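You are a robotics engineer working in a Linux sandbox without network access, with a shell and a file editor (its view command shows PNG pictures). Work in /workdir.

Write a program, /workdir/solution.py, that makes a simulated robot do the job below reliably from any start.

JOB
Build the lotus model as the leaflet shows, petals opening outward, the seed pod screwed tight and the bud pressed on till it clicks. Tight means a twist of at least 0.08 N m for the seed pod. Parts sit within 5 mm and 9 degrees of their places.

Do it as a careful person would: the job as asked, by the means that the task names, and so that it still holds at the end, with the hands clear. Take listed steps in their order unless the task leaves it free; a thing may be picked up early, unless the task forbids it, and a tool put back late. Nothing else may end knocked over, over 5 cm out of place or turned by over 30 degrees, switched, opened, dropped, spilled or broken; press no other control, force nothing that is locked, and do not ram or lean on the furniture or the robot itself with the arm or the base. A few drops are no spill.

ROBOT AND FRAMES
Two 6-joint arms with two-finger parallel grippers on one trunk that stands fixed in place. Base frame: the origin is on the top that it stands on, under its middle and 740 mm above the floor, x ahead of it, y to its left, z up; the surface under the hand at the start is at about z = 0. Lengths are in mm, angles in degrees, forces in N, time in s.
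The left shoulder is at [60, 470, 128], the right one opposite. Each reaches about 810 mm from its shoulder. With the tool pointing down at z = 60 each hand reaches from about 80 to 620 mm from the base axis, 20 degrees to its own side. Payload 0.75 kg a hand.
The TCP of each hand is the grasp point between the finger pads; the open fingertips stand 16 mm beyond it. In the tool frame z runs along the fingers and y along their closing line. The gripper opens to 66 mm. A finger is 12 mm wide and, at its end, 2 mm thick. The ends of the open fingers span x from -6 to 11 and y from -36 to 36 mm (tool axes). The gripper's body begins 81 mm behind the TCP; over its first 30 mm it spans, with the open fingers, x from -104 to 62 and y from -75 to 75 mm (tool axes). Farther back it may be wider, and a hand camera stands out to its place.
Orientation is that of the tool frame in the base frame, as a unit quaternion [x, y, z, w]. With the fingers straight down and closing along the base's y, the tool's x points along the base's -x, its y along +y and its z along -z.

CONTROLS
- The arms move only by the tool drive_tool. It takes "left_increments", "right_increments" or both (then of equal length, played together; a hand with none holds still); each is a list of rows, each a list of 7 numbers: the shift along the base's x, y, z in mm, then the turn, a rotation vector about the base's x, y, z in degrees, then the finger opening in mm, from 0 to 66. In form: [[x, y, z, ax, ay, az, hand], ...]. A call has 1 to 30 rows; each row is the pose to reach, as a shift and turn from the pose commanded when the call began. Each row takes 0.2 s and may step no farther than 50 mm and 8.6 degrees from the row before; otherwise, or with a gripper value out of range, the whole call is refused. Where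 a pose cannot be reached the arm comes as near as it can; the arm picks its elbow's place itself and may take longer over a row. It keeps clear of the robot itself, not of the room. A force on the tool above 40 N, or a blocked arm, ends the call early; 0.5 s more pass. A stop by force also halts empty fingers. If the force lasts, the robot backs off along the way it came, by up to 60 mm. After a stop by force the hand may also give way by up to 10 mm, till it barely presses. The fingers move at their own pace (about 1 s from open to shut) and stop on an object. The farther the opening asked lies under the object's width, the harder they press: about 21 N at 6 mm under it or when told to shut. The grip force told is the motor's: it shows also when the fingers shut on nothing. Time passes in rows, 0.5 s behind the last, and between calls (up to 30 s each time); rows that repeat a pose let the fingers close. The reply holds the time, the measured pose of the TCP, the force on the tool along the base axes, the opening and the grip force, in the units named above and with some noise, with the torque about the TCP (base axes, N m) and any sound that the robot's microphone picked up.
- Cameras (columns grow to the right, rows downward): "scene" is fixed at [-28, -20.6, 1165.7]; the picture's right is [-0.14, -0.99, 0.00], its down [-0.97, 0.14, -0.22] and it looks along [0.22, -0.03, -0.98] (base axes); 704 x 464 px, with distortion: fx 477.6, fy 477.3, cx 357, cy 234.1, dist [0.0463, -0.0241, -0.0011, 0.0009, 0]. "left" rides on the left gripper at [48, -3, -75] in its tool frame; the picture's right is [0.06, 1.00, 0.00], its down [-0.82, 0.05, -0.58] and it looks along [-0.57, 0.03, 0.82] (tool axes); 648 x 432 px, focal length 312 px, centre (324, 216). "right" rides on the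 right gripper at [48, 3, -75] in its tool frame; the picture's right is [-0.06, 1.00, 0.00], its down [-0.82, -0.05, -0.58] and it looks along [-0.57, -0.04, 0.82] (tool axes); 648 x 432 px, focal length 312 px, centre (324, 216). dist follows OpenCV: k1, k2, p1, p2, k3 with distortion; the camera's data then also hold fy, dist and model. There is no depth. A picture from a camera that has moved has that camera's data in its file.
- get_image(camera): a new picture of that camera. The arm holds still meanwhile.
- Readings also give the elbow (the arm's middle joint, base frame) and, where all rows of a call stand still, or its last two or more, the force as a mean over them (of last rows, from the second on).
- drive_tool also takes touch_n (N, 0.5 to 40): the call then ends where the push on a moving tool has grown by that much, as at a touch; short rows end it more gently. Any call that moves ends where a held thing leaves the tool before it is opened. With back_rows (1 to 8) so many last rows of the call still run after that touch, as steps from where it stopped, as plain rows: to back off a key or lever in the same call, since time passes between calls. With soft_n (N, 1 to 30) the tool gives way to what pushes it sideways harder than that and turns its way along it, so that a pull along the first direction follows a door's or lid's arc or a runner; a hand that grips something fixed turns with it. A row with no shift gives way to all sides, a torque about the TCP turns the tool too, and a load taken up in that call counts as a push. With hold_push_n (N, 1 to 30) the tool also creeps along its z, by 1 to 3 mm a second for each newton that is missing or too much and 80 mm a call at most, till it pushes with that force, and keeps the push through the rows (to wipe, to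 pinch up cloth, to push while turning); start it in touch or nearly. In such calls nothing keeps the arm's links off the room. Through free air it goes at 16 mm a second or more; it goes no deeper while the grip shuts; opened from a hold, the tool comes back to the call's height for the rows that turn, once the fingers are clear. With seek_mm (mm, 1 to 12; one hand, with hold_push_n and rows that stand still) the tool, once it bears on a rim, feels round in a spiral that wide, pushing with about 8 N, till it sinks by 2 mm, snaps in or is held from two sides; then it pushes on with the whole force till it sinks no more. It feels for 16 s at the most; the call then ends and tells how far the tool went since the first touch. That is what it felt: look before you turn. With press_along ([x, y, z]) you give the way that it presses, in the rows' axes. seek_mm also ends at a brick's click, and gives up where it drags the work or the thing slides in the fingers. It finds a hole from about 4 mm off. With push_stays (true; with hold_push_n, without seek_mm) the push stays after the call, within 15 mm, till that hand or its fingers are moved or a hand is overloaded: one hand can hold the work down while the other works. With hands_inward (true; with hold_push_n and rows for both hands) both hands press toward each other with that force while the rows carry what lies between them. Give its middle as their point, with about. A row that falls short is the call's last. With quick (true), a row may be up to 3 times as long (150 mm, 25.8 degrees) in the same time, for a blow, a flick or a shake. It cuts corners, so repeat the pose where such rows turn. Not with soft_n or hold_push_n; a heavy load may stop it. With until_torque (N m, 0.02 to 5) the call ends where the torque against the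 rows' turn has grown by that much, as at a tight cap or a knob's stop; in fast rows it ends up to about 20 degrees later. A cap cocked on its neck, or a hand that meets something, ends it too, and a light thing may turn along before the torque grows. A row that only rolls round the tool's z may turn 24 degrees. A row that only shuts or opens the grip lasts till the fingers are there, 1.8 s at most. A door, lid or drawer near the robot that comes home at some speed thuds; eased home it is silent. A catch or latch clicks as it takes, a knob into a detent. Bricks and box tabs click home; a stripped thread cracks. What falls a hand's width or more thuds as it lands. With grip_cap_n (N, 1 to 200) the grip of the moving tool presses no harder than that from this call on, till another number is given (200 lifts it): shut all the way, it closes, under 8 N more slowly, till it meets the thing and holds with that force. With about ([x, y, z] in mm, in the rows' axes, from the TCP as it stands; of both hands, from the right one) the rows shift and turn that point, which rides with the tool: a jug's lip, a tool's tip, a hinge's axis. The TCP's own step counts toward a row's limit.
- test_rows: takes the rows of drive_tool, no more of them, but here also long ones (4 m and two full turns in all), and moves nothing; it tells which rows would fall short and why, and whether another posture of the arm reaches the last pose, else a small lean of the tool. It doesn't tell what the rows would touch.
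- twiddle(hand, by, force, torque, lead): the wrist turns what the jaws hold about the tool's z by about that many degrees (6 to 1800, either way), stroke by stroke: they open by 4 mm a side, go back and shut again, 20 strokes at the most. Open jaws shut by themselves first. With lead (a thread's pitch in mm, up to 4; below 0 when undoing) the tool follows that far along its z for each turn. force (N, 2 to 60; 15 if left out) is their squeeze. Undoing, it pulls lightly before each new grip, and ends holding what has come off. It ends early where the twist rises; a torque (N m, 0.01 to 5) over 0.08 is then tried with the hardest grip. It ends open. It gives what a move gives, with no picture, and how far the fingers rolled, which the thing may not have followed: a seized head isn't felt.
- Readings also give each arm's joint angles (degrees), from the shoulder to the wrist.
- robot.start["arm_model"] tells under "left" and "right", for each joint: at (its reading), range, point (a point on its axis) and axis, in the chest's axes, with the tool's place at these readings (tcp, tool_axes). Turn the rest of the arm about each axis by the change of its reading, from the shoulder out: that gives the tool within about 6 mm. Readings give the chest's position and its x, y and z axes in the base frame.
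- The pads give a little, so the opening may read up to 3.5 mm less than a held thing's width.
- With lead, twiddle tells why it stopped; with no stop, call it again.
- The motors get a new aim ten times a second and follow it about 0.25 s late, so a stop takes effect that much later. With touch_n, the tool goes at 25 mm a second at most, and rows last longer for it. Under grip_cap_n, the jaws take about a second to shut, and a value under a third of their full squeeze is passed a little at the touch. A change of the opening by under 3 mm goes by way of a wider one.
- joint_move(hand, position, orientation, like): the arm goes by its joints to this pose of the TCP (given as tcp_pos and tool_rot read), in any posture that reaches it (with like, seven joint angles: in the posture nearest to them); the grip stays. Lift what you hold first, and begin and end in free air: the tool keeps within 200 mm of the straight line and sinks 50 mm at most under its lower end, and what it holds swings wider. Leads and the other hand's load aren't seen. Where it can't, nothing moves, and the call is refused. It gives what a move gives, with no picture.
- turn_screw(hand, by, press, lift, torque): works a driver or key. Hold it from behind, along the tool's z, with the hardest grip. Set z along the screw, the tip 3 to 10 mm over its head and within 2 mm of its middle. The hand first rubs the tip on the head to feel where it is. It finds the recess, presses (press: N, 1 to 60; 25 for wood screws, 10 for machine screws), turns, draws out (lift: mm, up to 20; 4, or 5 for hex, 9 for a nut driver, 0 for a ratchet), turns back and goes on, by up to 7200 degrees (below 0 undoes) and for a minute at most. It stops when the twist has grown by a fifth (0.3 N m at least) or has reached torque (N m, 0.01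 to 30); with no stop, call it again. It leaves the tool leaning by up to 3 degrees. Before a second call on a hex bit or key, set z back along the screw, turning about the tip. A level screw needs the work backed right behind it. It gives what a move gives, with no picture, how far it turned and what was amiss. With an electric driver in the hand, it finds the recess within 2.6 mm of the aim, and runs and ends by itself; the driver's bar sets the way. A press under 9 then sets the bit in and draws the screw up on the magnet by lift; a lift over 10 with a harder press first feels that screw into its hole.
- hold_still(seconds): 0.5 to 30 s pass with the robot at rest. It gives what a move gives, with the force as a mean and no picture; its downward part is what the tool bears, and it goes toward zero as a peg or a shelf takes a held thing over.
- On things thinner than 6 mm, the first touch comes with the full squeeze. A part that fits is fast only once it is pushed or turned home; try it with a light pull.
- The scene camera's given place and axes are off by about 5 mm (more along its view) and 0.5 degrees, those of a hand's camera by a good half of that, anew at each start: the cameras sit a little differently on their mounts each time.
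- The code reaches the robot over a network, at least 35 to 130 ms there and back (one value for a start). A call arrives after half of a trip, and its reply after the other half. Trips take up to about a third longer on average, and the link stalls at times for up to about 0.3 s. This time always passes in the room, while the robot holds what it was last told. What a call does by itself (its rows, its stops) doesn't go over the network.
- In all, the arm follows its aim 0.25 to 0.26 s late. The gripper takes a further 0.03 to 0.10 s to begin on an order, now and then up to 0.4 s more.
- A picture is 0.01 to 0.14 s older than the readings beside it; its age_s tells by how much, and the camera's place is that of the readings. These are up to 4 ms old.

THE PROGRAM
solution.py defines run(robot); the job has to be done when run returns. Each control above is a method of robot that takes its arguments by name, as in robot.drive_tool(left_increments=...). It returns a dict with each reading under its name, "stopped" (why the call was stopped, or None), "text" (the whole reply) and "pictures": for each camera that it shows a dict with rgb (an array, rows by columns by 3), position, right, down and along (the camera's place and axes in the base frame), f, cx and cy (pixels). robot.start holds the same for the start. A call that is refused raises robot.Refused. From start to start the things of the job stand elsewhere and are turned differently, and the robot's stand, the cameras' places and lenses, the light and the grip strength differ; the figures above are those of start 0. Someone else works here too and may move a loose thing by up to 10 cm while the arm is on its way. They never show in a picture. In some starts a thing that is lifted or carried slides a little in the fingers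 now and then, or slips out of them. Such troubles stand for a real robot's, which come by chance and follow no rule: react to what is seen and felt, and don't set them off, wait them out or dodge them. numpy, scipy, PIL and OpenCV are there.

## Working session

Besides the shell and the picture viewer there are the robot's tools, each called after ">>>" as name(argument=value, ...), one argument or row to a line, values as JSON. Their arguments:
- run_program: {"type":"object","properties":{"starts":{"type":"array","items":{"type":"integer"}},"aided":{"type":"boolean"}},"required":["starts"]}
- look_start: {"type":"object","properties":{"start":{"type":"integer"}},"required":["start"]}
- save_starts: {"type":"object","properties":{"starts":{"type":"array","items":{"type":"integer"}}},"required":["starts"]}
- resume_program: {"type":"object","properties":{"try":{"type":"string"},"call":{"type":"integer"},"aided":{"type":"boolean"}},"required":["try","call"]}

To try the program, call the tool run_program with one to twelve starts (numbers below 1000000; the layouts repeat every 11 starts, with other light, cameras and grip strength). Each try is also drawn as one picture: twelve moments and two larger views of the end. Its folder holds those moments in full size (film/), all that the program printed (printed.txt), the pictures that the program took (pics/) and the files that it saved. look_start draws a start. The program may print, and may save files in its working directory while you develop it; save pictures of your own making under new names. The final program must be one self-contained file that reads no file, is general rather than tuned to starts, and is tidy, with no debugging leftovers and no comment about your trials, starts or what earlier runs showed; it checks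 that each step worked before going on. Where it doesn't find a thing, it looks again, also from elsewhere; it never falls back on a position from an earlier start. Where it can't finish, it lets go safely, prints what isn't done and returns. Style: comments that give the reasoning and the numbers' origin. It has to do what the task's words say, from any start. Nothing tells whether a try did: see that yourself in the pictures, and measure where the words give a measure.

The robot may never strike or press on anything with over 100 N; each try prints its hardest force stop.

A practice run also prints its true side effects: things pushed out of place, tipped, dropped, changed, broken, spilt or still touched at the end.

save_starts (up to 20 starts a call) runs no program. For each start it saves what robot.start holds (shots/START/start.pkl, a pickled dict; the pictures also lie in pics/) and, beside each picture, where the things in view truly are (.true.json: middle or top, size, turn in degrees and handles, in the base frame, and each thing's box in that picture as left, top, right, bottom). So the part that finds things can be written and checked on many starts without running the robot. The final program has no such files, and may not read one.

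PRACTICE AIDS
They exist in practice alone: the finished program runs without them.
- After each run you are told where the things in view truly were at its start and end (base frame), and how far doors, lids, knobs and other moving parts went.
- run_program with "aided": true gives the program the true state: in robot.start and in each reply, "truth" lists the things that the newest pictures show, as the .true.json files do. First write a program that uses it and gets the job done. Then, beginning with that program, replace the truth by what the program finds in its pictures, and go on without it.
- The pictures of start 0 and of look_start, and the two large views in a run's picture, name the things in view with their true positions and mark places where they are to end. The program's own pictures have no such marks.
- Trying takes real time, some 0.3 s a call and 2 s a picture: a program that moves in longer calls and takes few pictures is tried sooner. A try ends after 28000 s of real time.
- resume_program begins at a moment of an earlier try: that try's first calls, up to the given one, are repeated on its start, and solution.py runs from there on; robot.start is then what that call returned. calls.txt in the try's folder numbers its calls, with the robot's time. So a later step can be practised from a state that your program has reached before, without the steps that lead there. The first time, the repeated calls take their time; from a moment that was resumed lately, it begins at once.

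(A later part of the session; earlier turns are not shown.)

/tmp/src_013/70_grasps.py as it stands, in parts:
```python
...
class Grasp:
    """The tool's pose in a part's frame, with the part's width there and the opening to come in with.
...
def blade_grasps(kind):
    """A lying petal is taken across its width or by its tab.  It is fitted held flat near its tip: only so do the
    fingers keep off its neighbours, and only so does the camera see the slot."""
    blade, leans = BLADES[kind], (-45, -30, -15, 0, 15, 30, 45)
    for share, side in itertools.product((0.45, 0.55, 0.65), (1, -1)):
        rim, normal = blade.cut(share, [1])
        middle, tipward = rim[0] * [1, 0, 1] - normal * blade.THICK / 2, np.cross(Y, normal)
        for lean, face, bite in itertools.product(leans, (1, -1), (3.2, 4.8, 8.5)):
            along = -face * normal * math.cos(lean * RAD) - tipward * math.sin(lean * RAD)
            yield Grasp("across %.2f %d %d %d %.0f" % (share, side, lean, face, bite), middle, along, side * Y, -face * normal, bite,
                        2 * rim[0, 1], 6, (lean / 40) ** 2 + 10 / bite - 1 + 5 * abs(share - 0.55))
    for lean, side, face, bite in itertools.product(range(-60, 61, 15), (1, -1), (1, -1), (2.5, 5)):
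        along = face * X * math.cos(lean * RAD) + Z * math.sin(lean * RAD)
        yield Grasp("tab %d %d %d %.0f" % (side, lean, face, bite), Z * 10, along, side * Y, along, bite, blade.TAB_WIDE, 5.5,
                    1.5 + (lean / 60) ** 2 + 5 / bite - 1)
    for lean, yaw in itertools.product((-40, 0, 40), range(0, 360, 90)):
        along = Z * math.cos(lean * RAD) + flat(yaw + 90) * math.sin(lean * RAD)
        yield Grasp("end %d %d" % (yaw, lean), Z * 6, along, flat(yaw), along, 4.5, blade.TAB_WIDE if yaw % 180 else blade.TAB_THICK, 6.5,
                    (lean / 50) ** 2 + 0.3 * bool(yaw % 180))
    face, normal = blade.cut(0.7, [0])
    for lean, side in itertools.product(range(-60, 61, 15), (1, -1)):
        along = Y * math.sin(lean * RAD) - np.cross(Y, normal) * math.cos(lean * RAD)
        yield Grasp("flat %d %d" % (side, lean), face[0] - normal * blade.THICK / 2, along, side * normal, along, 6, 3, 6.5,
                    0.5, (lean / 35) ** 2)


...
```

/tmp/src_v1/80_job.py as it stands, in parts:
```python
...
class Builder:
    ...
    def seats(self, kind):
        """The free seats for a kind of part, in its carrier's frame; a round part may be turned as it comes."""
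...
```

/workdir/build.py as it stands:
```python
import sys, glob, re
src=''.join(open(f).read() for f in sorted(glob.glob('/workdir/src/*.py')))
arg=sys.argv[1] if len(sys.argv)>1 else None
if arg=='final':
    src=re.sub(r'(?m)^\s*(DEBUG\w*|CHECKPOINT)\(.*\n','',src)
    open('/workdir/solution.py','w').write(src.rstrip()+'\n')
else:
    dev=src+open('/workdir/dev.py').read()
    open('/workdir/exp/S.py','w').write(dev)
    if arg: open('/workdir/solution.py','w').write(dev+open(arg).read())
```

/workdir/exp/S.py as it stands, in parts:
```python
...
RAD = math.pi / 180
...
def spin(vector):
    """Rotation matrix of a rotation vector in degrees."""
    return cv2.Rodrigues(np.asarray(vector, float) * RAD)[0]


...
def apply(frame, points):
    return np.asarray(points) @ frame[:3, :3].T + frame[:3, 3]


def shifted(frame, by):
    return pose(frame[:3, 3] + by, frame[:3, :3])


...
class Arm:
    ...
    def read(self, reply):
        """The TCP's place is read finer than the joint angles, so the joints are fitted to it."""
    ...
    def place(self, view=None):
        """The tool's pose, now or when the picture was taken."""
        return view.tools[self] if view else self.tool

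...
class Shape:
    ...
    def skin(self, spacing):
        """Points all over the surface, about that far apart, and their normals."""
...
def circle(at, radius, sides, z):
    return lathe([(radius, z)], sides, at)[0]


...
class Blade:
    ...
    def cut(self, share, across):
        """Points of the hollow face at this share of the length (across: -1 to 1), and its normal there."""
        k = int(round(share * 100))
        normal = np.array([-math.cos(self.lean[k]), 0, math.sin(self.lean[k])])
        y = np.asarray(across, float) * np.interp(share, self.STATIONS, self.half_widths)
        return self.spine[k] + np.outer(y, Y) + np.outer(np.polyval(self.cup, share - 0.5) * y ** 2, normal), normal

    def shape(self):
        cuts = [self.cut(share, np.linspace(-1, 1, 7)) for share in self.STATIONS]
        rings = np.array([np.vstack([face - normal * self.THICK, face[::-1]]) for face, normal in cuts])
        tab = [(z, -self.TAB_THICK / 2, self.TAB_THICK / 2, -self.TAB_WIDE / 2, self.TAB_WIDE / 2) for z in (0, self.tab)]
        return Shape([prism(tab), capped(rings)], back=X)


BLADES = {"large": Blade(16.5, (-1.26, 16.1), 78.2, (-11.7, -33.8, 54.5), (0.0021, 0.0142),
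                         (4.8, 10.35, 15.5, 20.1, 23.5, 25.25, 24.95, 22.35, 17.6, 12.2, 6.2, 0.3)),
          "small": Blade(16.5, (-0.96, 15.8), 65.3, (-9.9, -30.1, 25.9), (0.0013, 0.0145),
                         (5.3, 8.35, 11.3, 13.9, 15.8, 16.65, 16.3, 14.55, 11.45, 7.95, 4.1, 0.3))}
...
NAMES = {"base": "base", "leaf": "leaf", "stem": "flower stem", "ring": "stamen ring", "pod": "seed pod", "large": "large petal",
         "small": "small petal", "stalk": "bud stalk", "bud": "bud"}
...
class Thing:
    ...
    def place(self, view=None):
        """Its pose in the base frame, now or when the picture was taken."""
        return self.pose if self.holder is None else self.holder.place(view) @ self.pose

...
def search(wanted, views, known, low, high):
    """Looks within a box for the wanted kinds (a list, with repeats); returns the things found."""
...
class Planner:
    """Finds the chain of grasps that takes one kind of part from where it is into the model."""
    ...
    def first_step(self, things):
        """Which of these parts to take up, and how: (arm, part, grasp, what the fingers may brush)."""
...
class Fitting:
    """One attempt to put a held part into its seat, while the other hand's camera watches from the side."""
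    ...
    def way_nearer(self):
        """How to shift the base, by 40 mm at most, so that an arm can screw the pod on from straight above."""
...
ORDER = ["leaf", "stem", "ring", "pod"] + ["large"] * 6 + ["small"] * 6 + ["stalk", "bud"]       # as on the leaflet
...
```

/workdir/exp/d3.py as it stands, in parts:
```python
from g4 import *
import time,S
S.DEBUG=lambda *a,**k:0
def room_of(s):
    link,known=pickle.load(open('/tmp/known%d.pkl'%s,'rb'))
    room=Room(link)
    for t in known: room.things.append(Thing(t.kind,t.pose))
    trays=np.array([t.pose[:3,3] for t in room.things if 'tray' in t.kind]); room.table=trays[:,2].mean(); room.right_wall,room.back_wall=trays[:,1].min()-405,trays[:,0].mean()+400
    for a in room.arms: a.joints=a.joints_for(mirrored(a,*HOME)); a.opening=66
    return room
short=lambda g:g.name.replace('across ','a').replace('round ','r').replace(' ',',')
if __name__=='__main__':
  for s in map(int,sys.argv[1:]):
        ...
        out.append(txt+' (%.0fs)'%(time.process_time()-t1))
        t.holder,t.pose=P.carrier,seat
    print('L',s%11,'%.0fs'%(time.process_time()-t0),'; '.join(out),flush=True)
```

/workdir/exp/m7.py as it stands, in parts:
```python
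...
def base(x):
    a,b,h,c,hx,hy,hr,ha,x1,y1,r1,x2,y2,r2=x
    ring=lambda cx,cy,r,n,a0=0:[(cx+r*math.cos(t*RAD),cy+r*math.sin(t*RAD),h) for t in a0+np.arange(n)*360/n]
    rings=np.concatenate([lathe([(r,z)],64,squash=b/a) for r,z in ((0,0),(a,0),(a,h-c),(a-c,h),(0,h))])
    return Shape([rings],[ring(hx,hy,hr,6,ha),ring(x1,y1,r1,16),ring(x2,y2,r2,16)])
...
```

View /workdir/v/a.jpg

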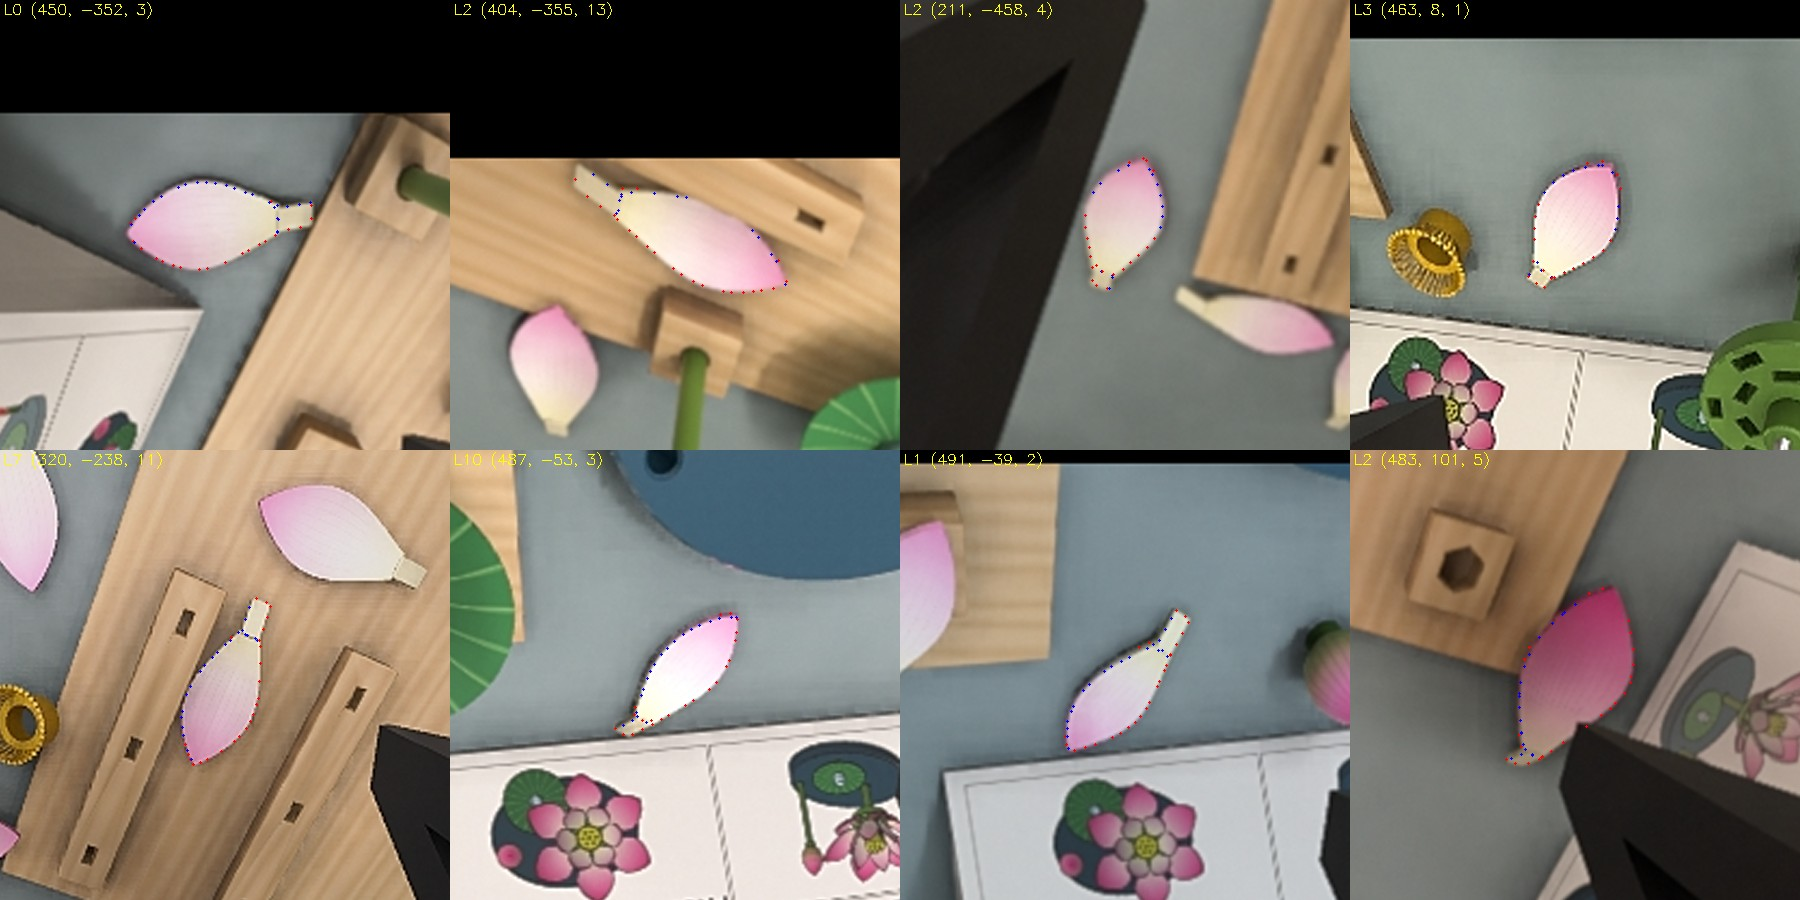

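```bash
cd /workdir && export OMP_NUM_THREADS=1 OPENBLAS_NUM_THREADS=1 && cat > exp/ed.py <<'EOF'
def sub(f,a,b):
    f='/workdir/src/'+f; s=open(f).read(); assert s.count(a)==1,(f,a,s.count(a)); open(f,'w').write(s.replace(a,b))
EOF
cd exp && python3 - <<'EOF'
from ed import sub
sub('70_grasps.py','''    for share, side in itertools.product((0.45, 0.55, 0.65), (1, -1)):
        rim, normal = blade.cut(share, [1])
        middle, tipward = rim[0] * [1, 0, 1] - normal * blade.THICK / 2, np.cross(Y, normal)
        for lean, face, bite in itertools.product(leans, (1, -1), (3.2, 4.8, 8.5)):
            along = -face * normal * math.cos(lean * RAD) - tipward * math.sin(lean * RAD)
            yield Grasp("across %.2f %d %d %d %.0f" % (share, side, lean, face, bite), middle, along, side * Y, -face * normal, bite,
                        2 * rim[0, 1], 6, (lean / 40) ** 2 + 10 / bite - 1 + 5 * abs(share - 0.55))
''','''    # A grip askew is still within the pads' friction, and lets the hand lean aside where room or reach is short.
    for (share, skew), side in itertools.product(((0.45, 0), (0.55, 0), (0.65, 0), (0.55, 22), (0.55, -22)), (1, -1)):
        rim, normal = blade.cut(share, [1])
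        middle, closing = rim[0] * [1, 0, 1] - normal * blade.THICK / 2, spin(normal * skew) @ Y
        for lean, face, bite in itertools.product(leans, (1, -1), (3.2, 4.8, 8.5)):
            along = -face * normal * math.cos(lean * RAD) - np.cross(closing, normal) * math.sin(lean * RAD)
            yield Grasp("across %.2f %d %d %d %d %.0f" % (share, skew, side, lean, face, bite), middle, along, side * closing,
                        -face * normal, bite, 2 * rim[0, 1] / math.cos(skew * RAD), 6,
                        (lean / 40) ** 2 + 10 / bite - 1 + 5 * abs(share - 0.55) + abs(skew) / 9)
''')
s=open('d3.py').read()
s=s.replace("        t.holder,t.pose=P.carrier,seat\n","""        t.holder,t.pose=P.carrier,seat
        if kind=='stem':
            F=Fitting.__new__(Fitting); F.base=P.carrier; F.seat=seat; F.room=room; d=F.way_nearer(); F.base.pose=shifted(F.base.pose,d); out.append('drag %s'%d.round())
""").replace("    print('L',s%11,'%.0fs'%(time.process_time()-t0),'; '.join(out),flush=True)","    print('L',s%11,'%.0fs'%(time.process_time()-t0),'; '.join(o for o in out if os.environ.get('V') or 'FAIL' in o or '!' in o or 'drag' in o or '22,' in o or ',3 ' in o or 'pod' in o),flush=True)").replace("import time,S","import time,S,os")
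open('d3.py','w').write(s)
EOF
cd .. && python3 build.py; (cd exp; python3 d3.py 11 12 13 14 15 16 > /tmp/p1.txt 2>&1 & python3 d3.py 17 18 19 20 21 > /tmp/p2.txt 2>&1; wait); cat /tmp/p1.txt /tmp/p2.txt
```

```text
L 0 7s drag [0. 0. 0.]; pod r r0,0,0 r0.0 (0s); large r! tab,1,-60,1,5 > flat,-1,30 l0.7 (0s); small r a0.55,0,1,15,1,3 > end,0,0 > flat,1,0 r0.0 (0s); small FAIL (0s)
L 1 7s drag [0. 0. 0.]; pod l r0,105,0 > r1,-90,0 > r0,0,0 l0.0 (0s); large l a0.55,22,1,30,1,8 > end,0,0 > flat,1,-45 l1.7 (1s); small r a0.55,22,1,-30,1,5 > flat,1,-30 l2.1 (0s)
L 2 8s drag [-9.  5.  0.]; pod l r0,0,0 l0.1 (0s); large l a0.55,22,1,15,1,5 > flat,1,-60 r3.1 (1s); small r a0.55,-22,1,30,1,3 > end,0,0 > flat,1,0 r0.0 (1s); small r! tab,1,-15,1,2 > a0.55,0,1,-15,-1,8 > flat,1,15 r0.2 (1s)
L 3 10s drag [0. 0. 0.]; pod l r0,90,0 > r1,-90,0 > r0,0,0 l0.0 (0s); small r a0.55,0,-1,0,1,3 > flat,1,-30 l0.9 (0s); small l! a0.55,22,-1,15,1,5 > end,90,0 > flat,-1,30 l1.0 (2s)
L 4 7s drag [-7.  7.  0.]; pod l r0,0,0 l0.0 (0s); large l a0.55,22,-1,0,1,8 > end,0,0 > flat,-1,0 l0.0 (0s); large l a0.55,0,1,-15,1,3 > end,180,0 > flat,-1,-30 l0.7 (0s); small r a0.55,0,1,-15,1,3 > end,180,0 > flat,1,15 r0.4 (0s)
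L 5 8s drag [0. 0. 0.]; pod l r0,0,0 l0.0 (0s)
L 6 10s drag [-10. -17.   0.]; pod FAIL (1s)
L 7 6s drag [0. 0. 0.]; pod l r0,0,0 l0.0 (0s); small r a0.55,0,1,-15,1,3 > flat,1,15 l0.2 (0s); small r! tab,-1,0,1,5 > a0.55,0,1,-15,-1,8 > flat,1,15 r0.4 (1s)
L 8 6s drag [0. 0. 0.]; pod l r0,0,0 l0.0 (0s); small r a0.65,0,-1,-30,1,3 > flat,-1,30 l2.9 (0s)
L 9 8s drag [-35.  20.   0.]; pod l r0,-30,0 > r0,105,0 > r0,0,0 l0.1 (0s)
L 10 9s drag [-5.  9.  0.]; pod l r0,0,0 l0.1 (0s); small r a0.55,0,1,-15,1,3 > end,180,0 > flat,1,0 r0.0 (0s); small FAIL (0s)
```

```bash
cd /workdir/exp && export OMP_NUM_THREADS=1 OPENBLAS_NUM_THREADS=1 && cat > d6.py <<'EOF'
from d3 import *
def plan_view(room,out,extra=()):
    im=np.full((760,1500,3),255,np.uint8); px=lambda p:np.stack([750-p[...,1],700-p[...,0]],-1).round().astype(int)
    for t in room.things:
        P=apply(t.place(),t.shape.skin(4)[0]); c={'large':(200,0,200),'small':(255,100,100),'base':(200,100,0)}.get(t.kind,(0,140,0) if t.kind in NAMES else (150,150,150))
        if 'tray' in t.kind: P=P[(P[:,2]>12)|(P[:,2]<5)&(np.arange(len(P))%7==0)]
        for q in px(P): cv2.circle(im,tuple(map(int,q)),0,c,-1)
        if t.kind in NAMES: cv2.putText(im,t.kind,tuple(map(int,px(t.middle))),0,.4,(0,0,0))
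    for a in room.arms: cv2.circle(im,tuple(map(int,px(a.shoulder))),522,(0,200,255)); 
    cv2.imwrite(out,im)
def built(s,upto):
    room=room_of(s)
    for kind in ORDER[:upto]:
        ts=[t for t in room.things if t.kind==kind and t.holder is None]; P=Planner(room,kind); t=ts[0]
        if kind in BLADES:
            try: t=P.first_step(ts)[1]
            except Failed: pass
        t.holder,t.pose=P.carrier,P.seats[0]
        if kind=='stem':
            F=Fitting.__new__(Fitting); F.base=P.carrier; F.seat=t.pose; F.room=room; d=F.way_nearer(); F.base.pose=shifted(F.base.pose,d)
    return room
if __name__=='__main__':
    for s,n in ((11,15),(21,15),(17,2)): plan_view(built(s,n),'/tmp/pv%d.png'%s)
    ims=[cv2.imread('/tmp/pv%d.png'%s)[50:700] for s in (11,21,17)]; cv2.imwrite('/workdir/v/a.jpg',cv2.resize(np.vstack(ims),None,fx=.85,fy=.85,interpolation=cv2.INTER_AREA))
EOF
python3 d6.py
```

```text
(no output)
```

View /workdir/v/a.jpg

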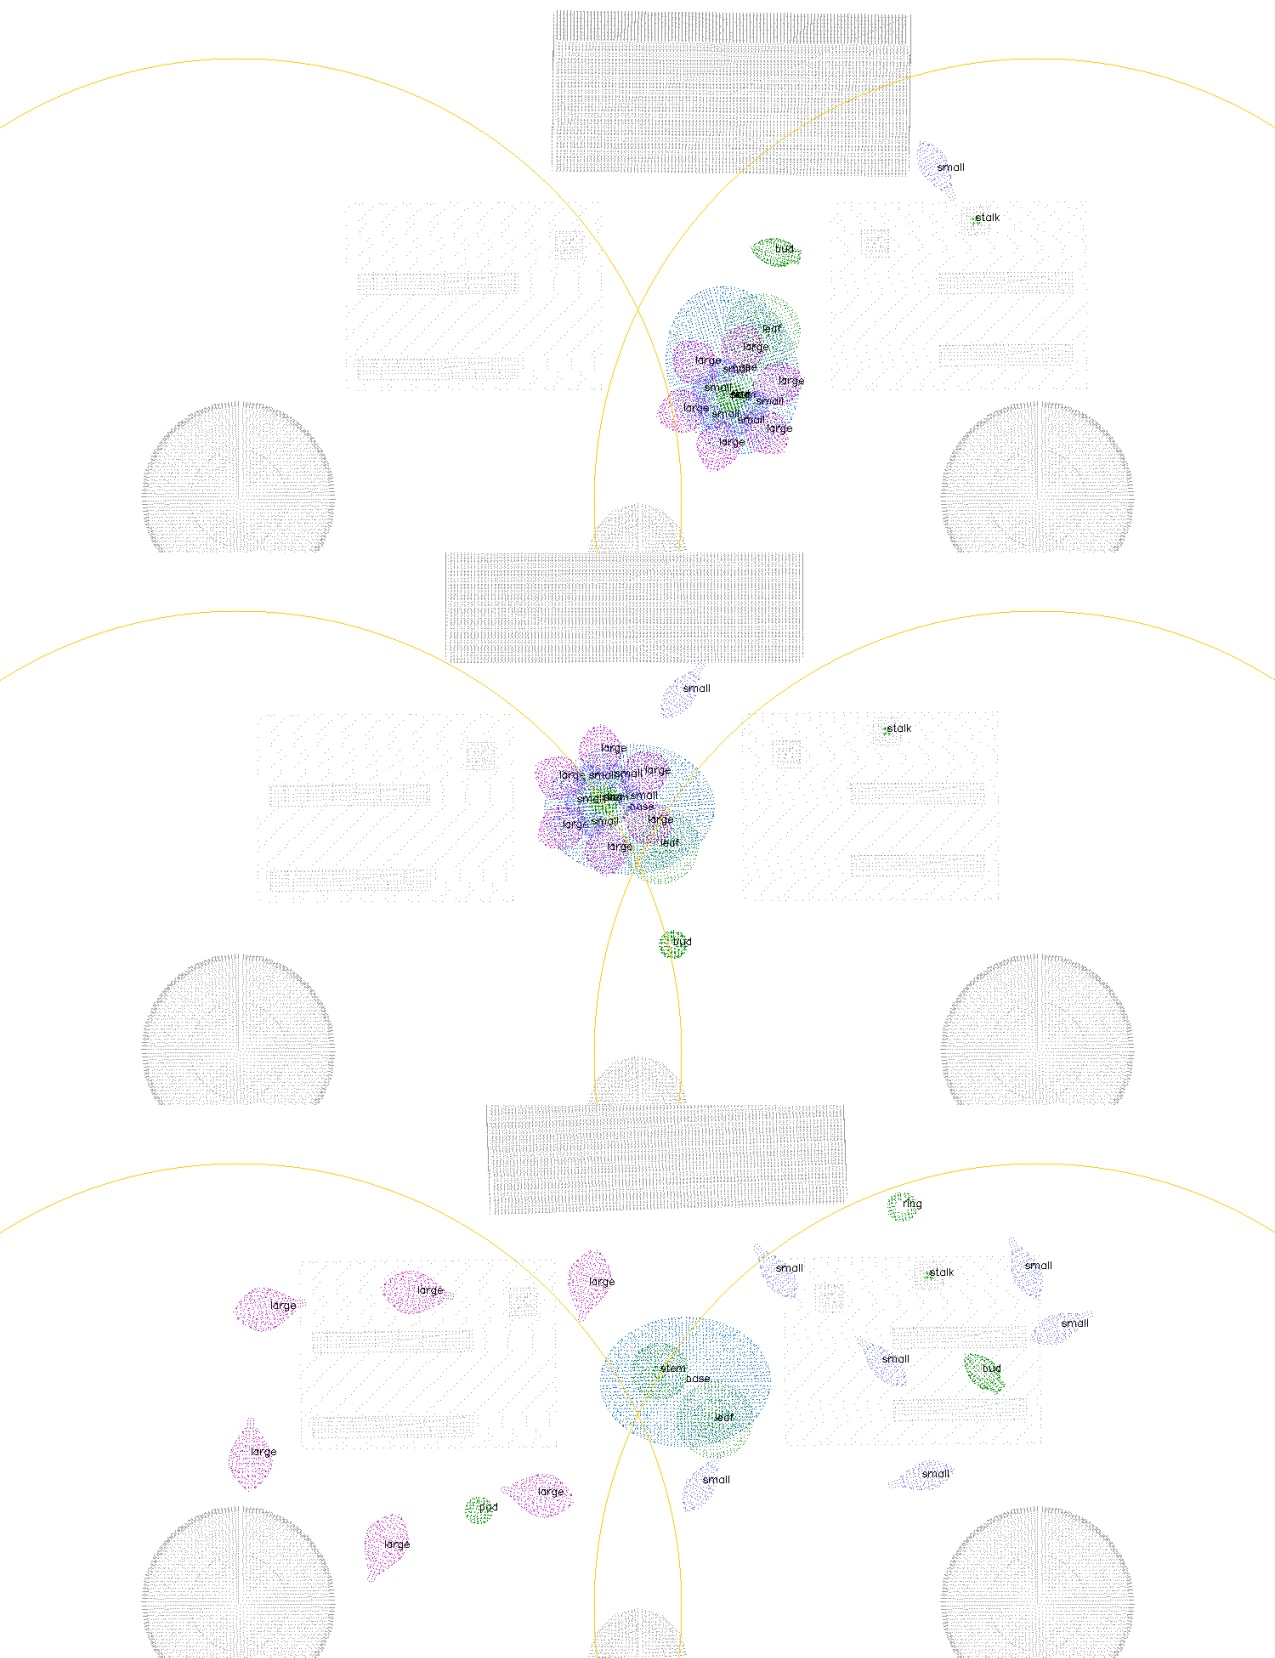

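```bash
cd /workdir && cat > exp/st.py <<'EOF'
"""st.py run : outcome of picks, handovers, fittings; troubles"""
import sys,glob,re,collections
picks=collections.defaultdict(list); fits=collections.defaultdict(list)
for f in sorted(glob.glob('/workdir/runs/%s_*/log.txt'%sys.argv[1])):
    L=open(f).read().splitlines(); s=f.split('start')[1].split('/')[0]; cur=None
    for i,l in enumerate(L):
        w=l.split()
        if len(w)<3: continue
        if w[2]=='plan':
            g=re.search(r'\] (.*) cost',l).group(1).split(); cur=(g[0],g[-1] if g[0] in('tab','across') else g[1],'!'*(not l.endswith('=0')),'skew' if g[0]=='across' and len(g)==7 and g[2]!='0' else ''); n=w[0]
        elif cur and w[2]=='next': picks[cur].append('ok'); cur=None
        elif cur and w[2]=='TROUBLE': picks[cur].append('%s@%s:%s'%(s,n,' '.join(w[3:10]).split(' where')[0][:34])); cur=None
        if w[2]=='lookout': pk=0; start=w[0]
        if w[2]=='peck': pk+=1
        if w[2]=='sits' and 'watch' in L[i-1]: fits[w[3]].append(pk)
for k in sorted(picks): v=picks[k]; print(k,v.count('ok'),'/',len(v),[x for x in v if x!='ok' and 'cut short' not in x], sum('cut short' in x for x in v),'cut')
for k,v in fits.items(): print(k,len(v),dict(sorted(collections.Counter(v).items())))
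EOF
python3 exp/st.py 014
```

```text
('across', '3', '', '') 6 / 6 [] 0 cut
('across', '5', '', '') 21 / 26 ['32@539:the fingers did not get round the'] 4 cut
('across', '8', '', '') 32 / 39 [] 7 cut
('end', '0', '', '') 0 / 1 [] 1 cut
('end', '270', '', '') 0 / 1 [] 1 cut
('flat', '1', '', '') 1 / 1 [] 0 cut
('round', '0', '', '') 46 / 52 ['29@1132:the bud is not', '29@1299:the bud is not', '38@1316:no free way for the right arm', '38@1323:no free way for the right arm', '38@1333:no free way for the right arm'] 1 cut
('round', '1', '', '') 2 / 5 ['30@1330:the fingers did not get round the', '38@1328:no free way for the right arm', '38@1338:the bud is not'] 0 cut
('tab', '2', '', '') 7 / 12 [] 5 cut
('tab', '5', '', '') 1 / 6 ['30@492:no free way for the right arm'] 4 cut
leaf 8 {1: 8}
stem 8 {1: 7, 2: 1}
ring 8 {1: 6, 2: 2}
pod 6 {1: 6}
large 35 {1: 34, 2: 1}
small 29 {1: 25, 2: 3, 3: 1}
stalk 6 {1: 3, 2: 2, 6: 1}
```

```bash
cd /workdir && awk '$1>=560 && $1<=640' runs/014_start38/log.txt | cut -c1-210 | grep -v "reply" | sed 's/np.float64//g' | head -50
```

```text
 565  1012 inspect base 0.51
 565  1012   sits large 0.85 181 [-1.21  0.13  0.25] [0.52 4.11 0.31]
 565  1012 plan left [198. 560.  14.] end 0 -40 cost=12.56 brushed=0
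 568  1020   sight large [(0.49)] moved=[ 1.4 -0.7  1.4  3.7  4.5 -4. ]
 573  1027 TROUBLE a move was cut short (stopped in row 2 (left hand): the force on the tool passed its limit at 43 N (the readings are from after the stop); the commanded pose is now the measured one) where=dr
 578  1033 plan left [200. 559.  16.] end 270 -40 cost=15.05 brushed=0
 580  1038   sight large [(0.57)] moved=[-1.  -1.   1.8  1.3 -4.2  0.3]
 581  1039 TROUBLE a move was cut short (out of reach) where=drive:417 < follow:310 < slide:320 < approach:1802 < pick:1824
 585  1043 plan left [199. 558.  18.] across 0.45 -1 15 -1 5 cost=16.19 brushed=0
 587  1045   sight large [(0.6)] moved=[ 1.3  1.8  1.4 -9.7  3.7 -0. ]
 589  1049   at grasp 0.32 [-0.09 -0.43 -0.08 -0.34 -0.01 -0.1 ]
 591  1052   gripped across 0.45 -1 15 -1 5 opening=48.8 width=48.75
 593  1054   sight large [(0.74)] moved=[-0.4 -0.4 -4.9  1.5 15.6  0.2]
 593  1054 next left fit=inf relay=13.34 grasp=end 270 40 at=[ 220. -200.  150.]
 597  1064   sight large [(0.76)] moved=[-0.2 -0.1 -0.1  0.8 -0.1 -0.2]
 599  1068   sight large [(0.24)] moved=[ 1.3 -0.2 -0.9  0.6 -2.  -0.2]
 599  1068 TROUBLE the large petal is not where it was where=approach:1799 < hand_over:1840 < mount:2232 < build:2273
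 621  1112 found; missing []
 621  1112 plan left [146. 248.   3.] across 0.55 1 -15 1 8 cost=12.28 brushed=0
 624  1122   sight large [(0.75)] moved=[ 0.  -1.1 -0.8  0.7  0.1  0.1]
 626  1126   at grasp 0.53 [-0.03 -0.08  0.53  0.37  0.    0.1 ]
 628  1128   gripped across 0.55 1 -15 1 8 opening=48.9 width=50.2
 630  1130   sight large [(0.88)] moved=[-0.   1.   0.1  0.   1.5  0. ]
 630  1130 next left fit=inf relay=12.07 grasp=end 180 0 at=[ 310. -200.  150.]
 634  1138   sight large [(0.89)] moved=[-0.7  0.1  0.3 -0.4 -0.6 -0. ]
 636  1143   sight large [(0.91)] moved=[-0.7 -1.  -4.6 -0.4  0.2 -0. ]
 640  1148   at grasp 0.41 [-0.42  0.04  0.05  0.7   0.27  0.33]
```

```bash
cd /workdir && grep -h "stock" runs/014_start38/log.txt | cut -c1-900; for k in large small; do echo $k; grep -h -A1 " plan " runs/014_*/log.txt | grep "sight $k" | sed 's/np.float64//g; s/.*\[(\(.*\))\].*/\1/' | sort -n | tr '\n' ' '; echo; grep -h stock runs/014_*/log.txt | grep -o "$k \[[^]]*\] [0-9.]*" | awk '{print $NF}' | sort -n | tr '\n' ' '; echo; done; for k in leaf stem ring pod stalk bud; do echo -n "$k: "; grep -h -A1 " plan " runs/014_*/log.txt | grep "sight $k" | sed 's/np.float64//g; s/.*\[(\(.*\))\].*/\1/' | sort -n | tr '\n' ' '; echo; done; sed -n '/^SURVEY/,$p' src/30_calib.py; grep -n "HOME" src/30_calib.py
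```

```text
  63   108 stock leaflet [613, 58, 132] 0.35 right tray [358, -220, 14] 0.62 left tray [353, 348, 15] 0.64 base [277, 96, 13] 0.62 leaf [417, -81, 42] 0.75 stem [465, 109, 59] 0.73 stalk [446, -240, 84] 0.88 pod [336, 445, 24] 0.74 ring [527, -206, 13] 0.68 large [388, 324, 22] 0.82 large [489, 377, 7] 0.85 large [205, 343, 4] 0.64 large [414, 237, 32] 0.79 large [321, 592, 4] 0.61 small [191, -170, 4] 0.82 small [315, -68, 11] 0.80 small [222, -323, 4] 0.73 small [467, -405, 4] 0.83 small [493, -320, 7] 0.88 large [198, 560, 14] 0.49 small [343, -402, 3] 0.83 bud [451, -176, 39] 0.69
large
0.49 0.57 0.6 0.64 0.67 0.67 0.7 0.72 0.74 0.75 0.77 0.81 0.82 0.82 0.83 0.83 0.84 0.84 0.85 0.85 0.85 0.85 0.86 0.86 0.87 0.87 0.87 0.87 0.87 0.87 0.88 0.88 0.88 0.89 0.89 0.9 0.9 0.9 0.91 0.92 0.92 0.92 0.93 0.93 0.95 0.95 
0.49 0.61 0.64 0.65 0.65 0.69 0.69 0.69 0.70 0.70 0.72 0.73 0.74 0.74 0.74 0.74 0.74 0.74 0.74 0.75 0.75 0.76 0.76 0.77 0.78 0.79 0.79 0.79 0.79 0.79 0.79 0.80 0.80 0.81 0.81 0.82 0.82 0.82 0.82 0.83 0.83 0.83 0.84 0.84 0.85 0.85 0.87 0.87 
small
0.46 0.55 0.6 0.65 0.76 0.77 0.78 0.8 0.8 0.82 0.82 0.83 0.84 0.84 0.85 0.87 0.88 0.89 0.9 0.9 0.92 0.92 0.92 0.93 0.93 0.93 0.94 0.95 0.95 0.95 0.96 
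0.63 0.71 0.73 0.75 0.78 0.80 0.80 0.80 0.80 0.80 0.81 0.81 0.81 0.82 0.82 0.82 0.82 0.83 0.83 0.83 0.83 0.83 0.83 0.85 0.85 0.85 0.85 0.85 0.85 0.85 0.85 0.86 0.86 0.86 0.86 0.87 0.87 0.87 0.87 0.88 0.88 0.88 0.89 0.89 0.90 0.90 
leaf: 0.74 0.76 0.8 0.83 0.84 0.84 0.84 0.85 
stem: 0.77 0.83 0.86 0.87 0.88 0.89 0.89 0.92 
ring: 0.67 0.7 0.71 0.72 0.72 0.74 0.76 0.82 
pod: 0.84 0.87 0.94 0.94 0.96 0.98 0.98 0.98 
stalk: 0.78 0.82 0.94 0.95 0.97 0.97 0.98 0.98 0.98 0.98 0.98 0.99 
bud: 0.0 0.01 0.12 0.66 0.67 0.73 0.79 0.83 0.86 
SURVEY = [((340, 470, 290), 0, -16, 0), ((430, 450, 270), 40, 12, 0), ((410, 420, 300), -30, 15, 15),
          ((470, 340, 270), -115, 5, 0), ((300, 330, 250), -55, 22, -20), ((270, 230, 250), 65, -5, 0),
          ((140, 230, 290), -5, -12, 0), ((260, 250, 300), -12, -4, 0), ((380, 200, 290), -12, 8, 0),
          ((360, 130, 240), -80, -3, 0), ((300, 60, 240), 30, 10, 0), ((240, 20, 240), 0, -3, 0),
          ((210, 150, 250), -90, 0, 0), ((250, 130, 230), -15, 40, 25), ((340, 130, 230), -30, 25, -25)]
HOME = ((300, 460, 300), 0, 0, 0)


def mirrored(arm, at, yaw, pitch, roll):
    return hand_pose(np.multiply(at, [1, arm.side, 1]), yaw * arm.side, pitch, roll * arm.side)


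def survey(link):
    """Each arm in turn photographs its half of the table, while the other waits at its side."""
    moves = {}
    for arm in link.arms:
        home = arm.joints_for(mirrored(arm, *HOME))
        drawn_in = np.r_[arm.joints[0], home[1:5], arm.joints[5]]       # up and back before it swings
        moves[arm] = arm.aims_along(arm.paced([drawn_in, home]))
    link.drive(moves)
    views = []
    for arm in link.arms:
        for place in SURVEY:
            arm.follow([arm.joints_for(mirrored(arm, *place))], rest=2)
            views.append(link.look(arm))
        arm.follow([arm.joints_for(mirrored(arm, *HOME))])
    return views
191:HOME = ((300, 460, 300), 0, 0, 0)
202:        home = arm.joints_for(mirrored(arm, *HOME))
211:        arm.follow([arm.joints_for(mirrored(arm, *HOME))])
```

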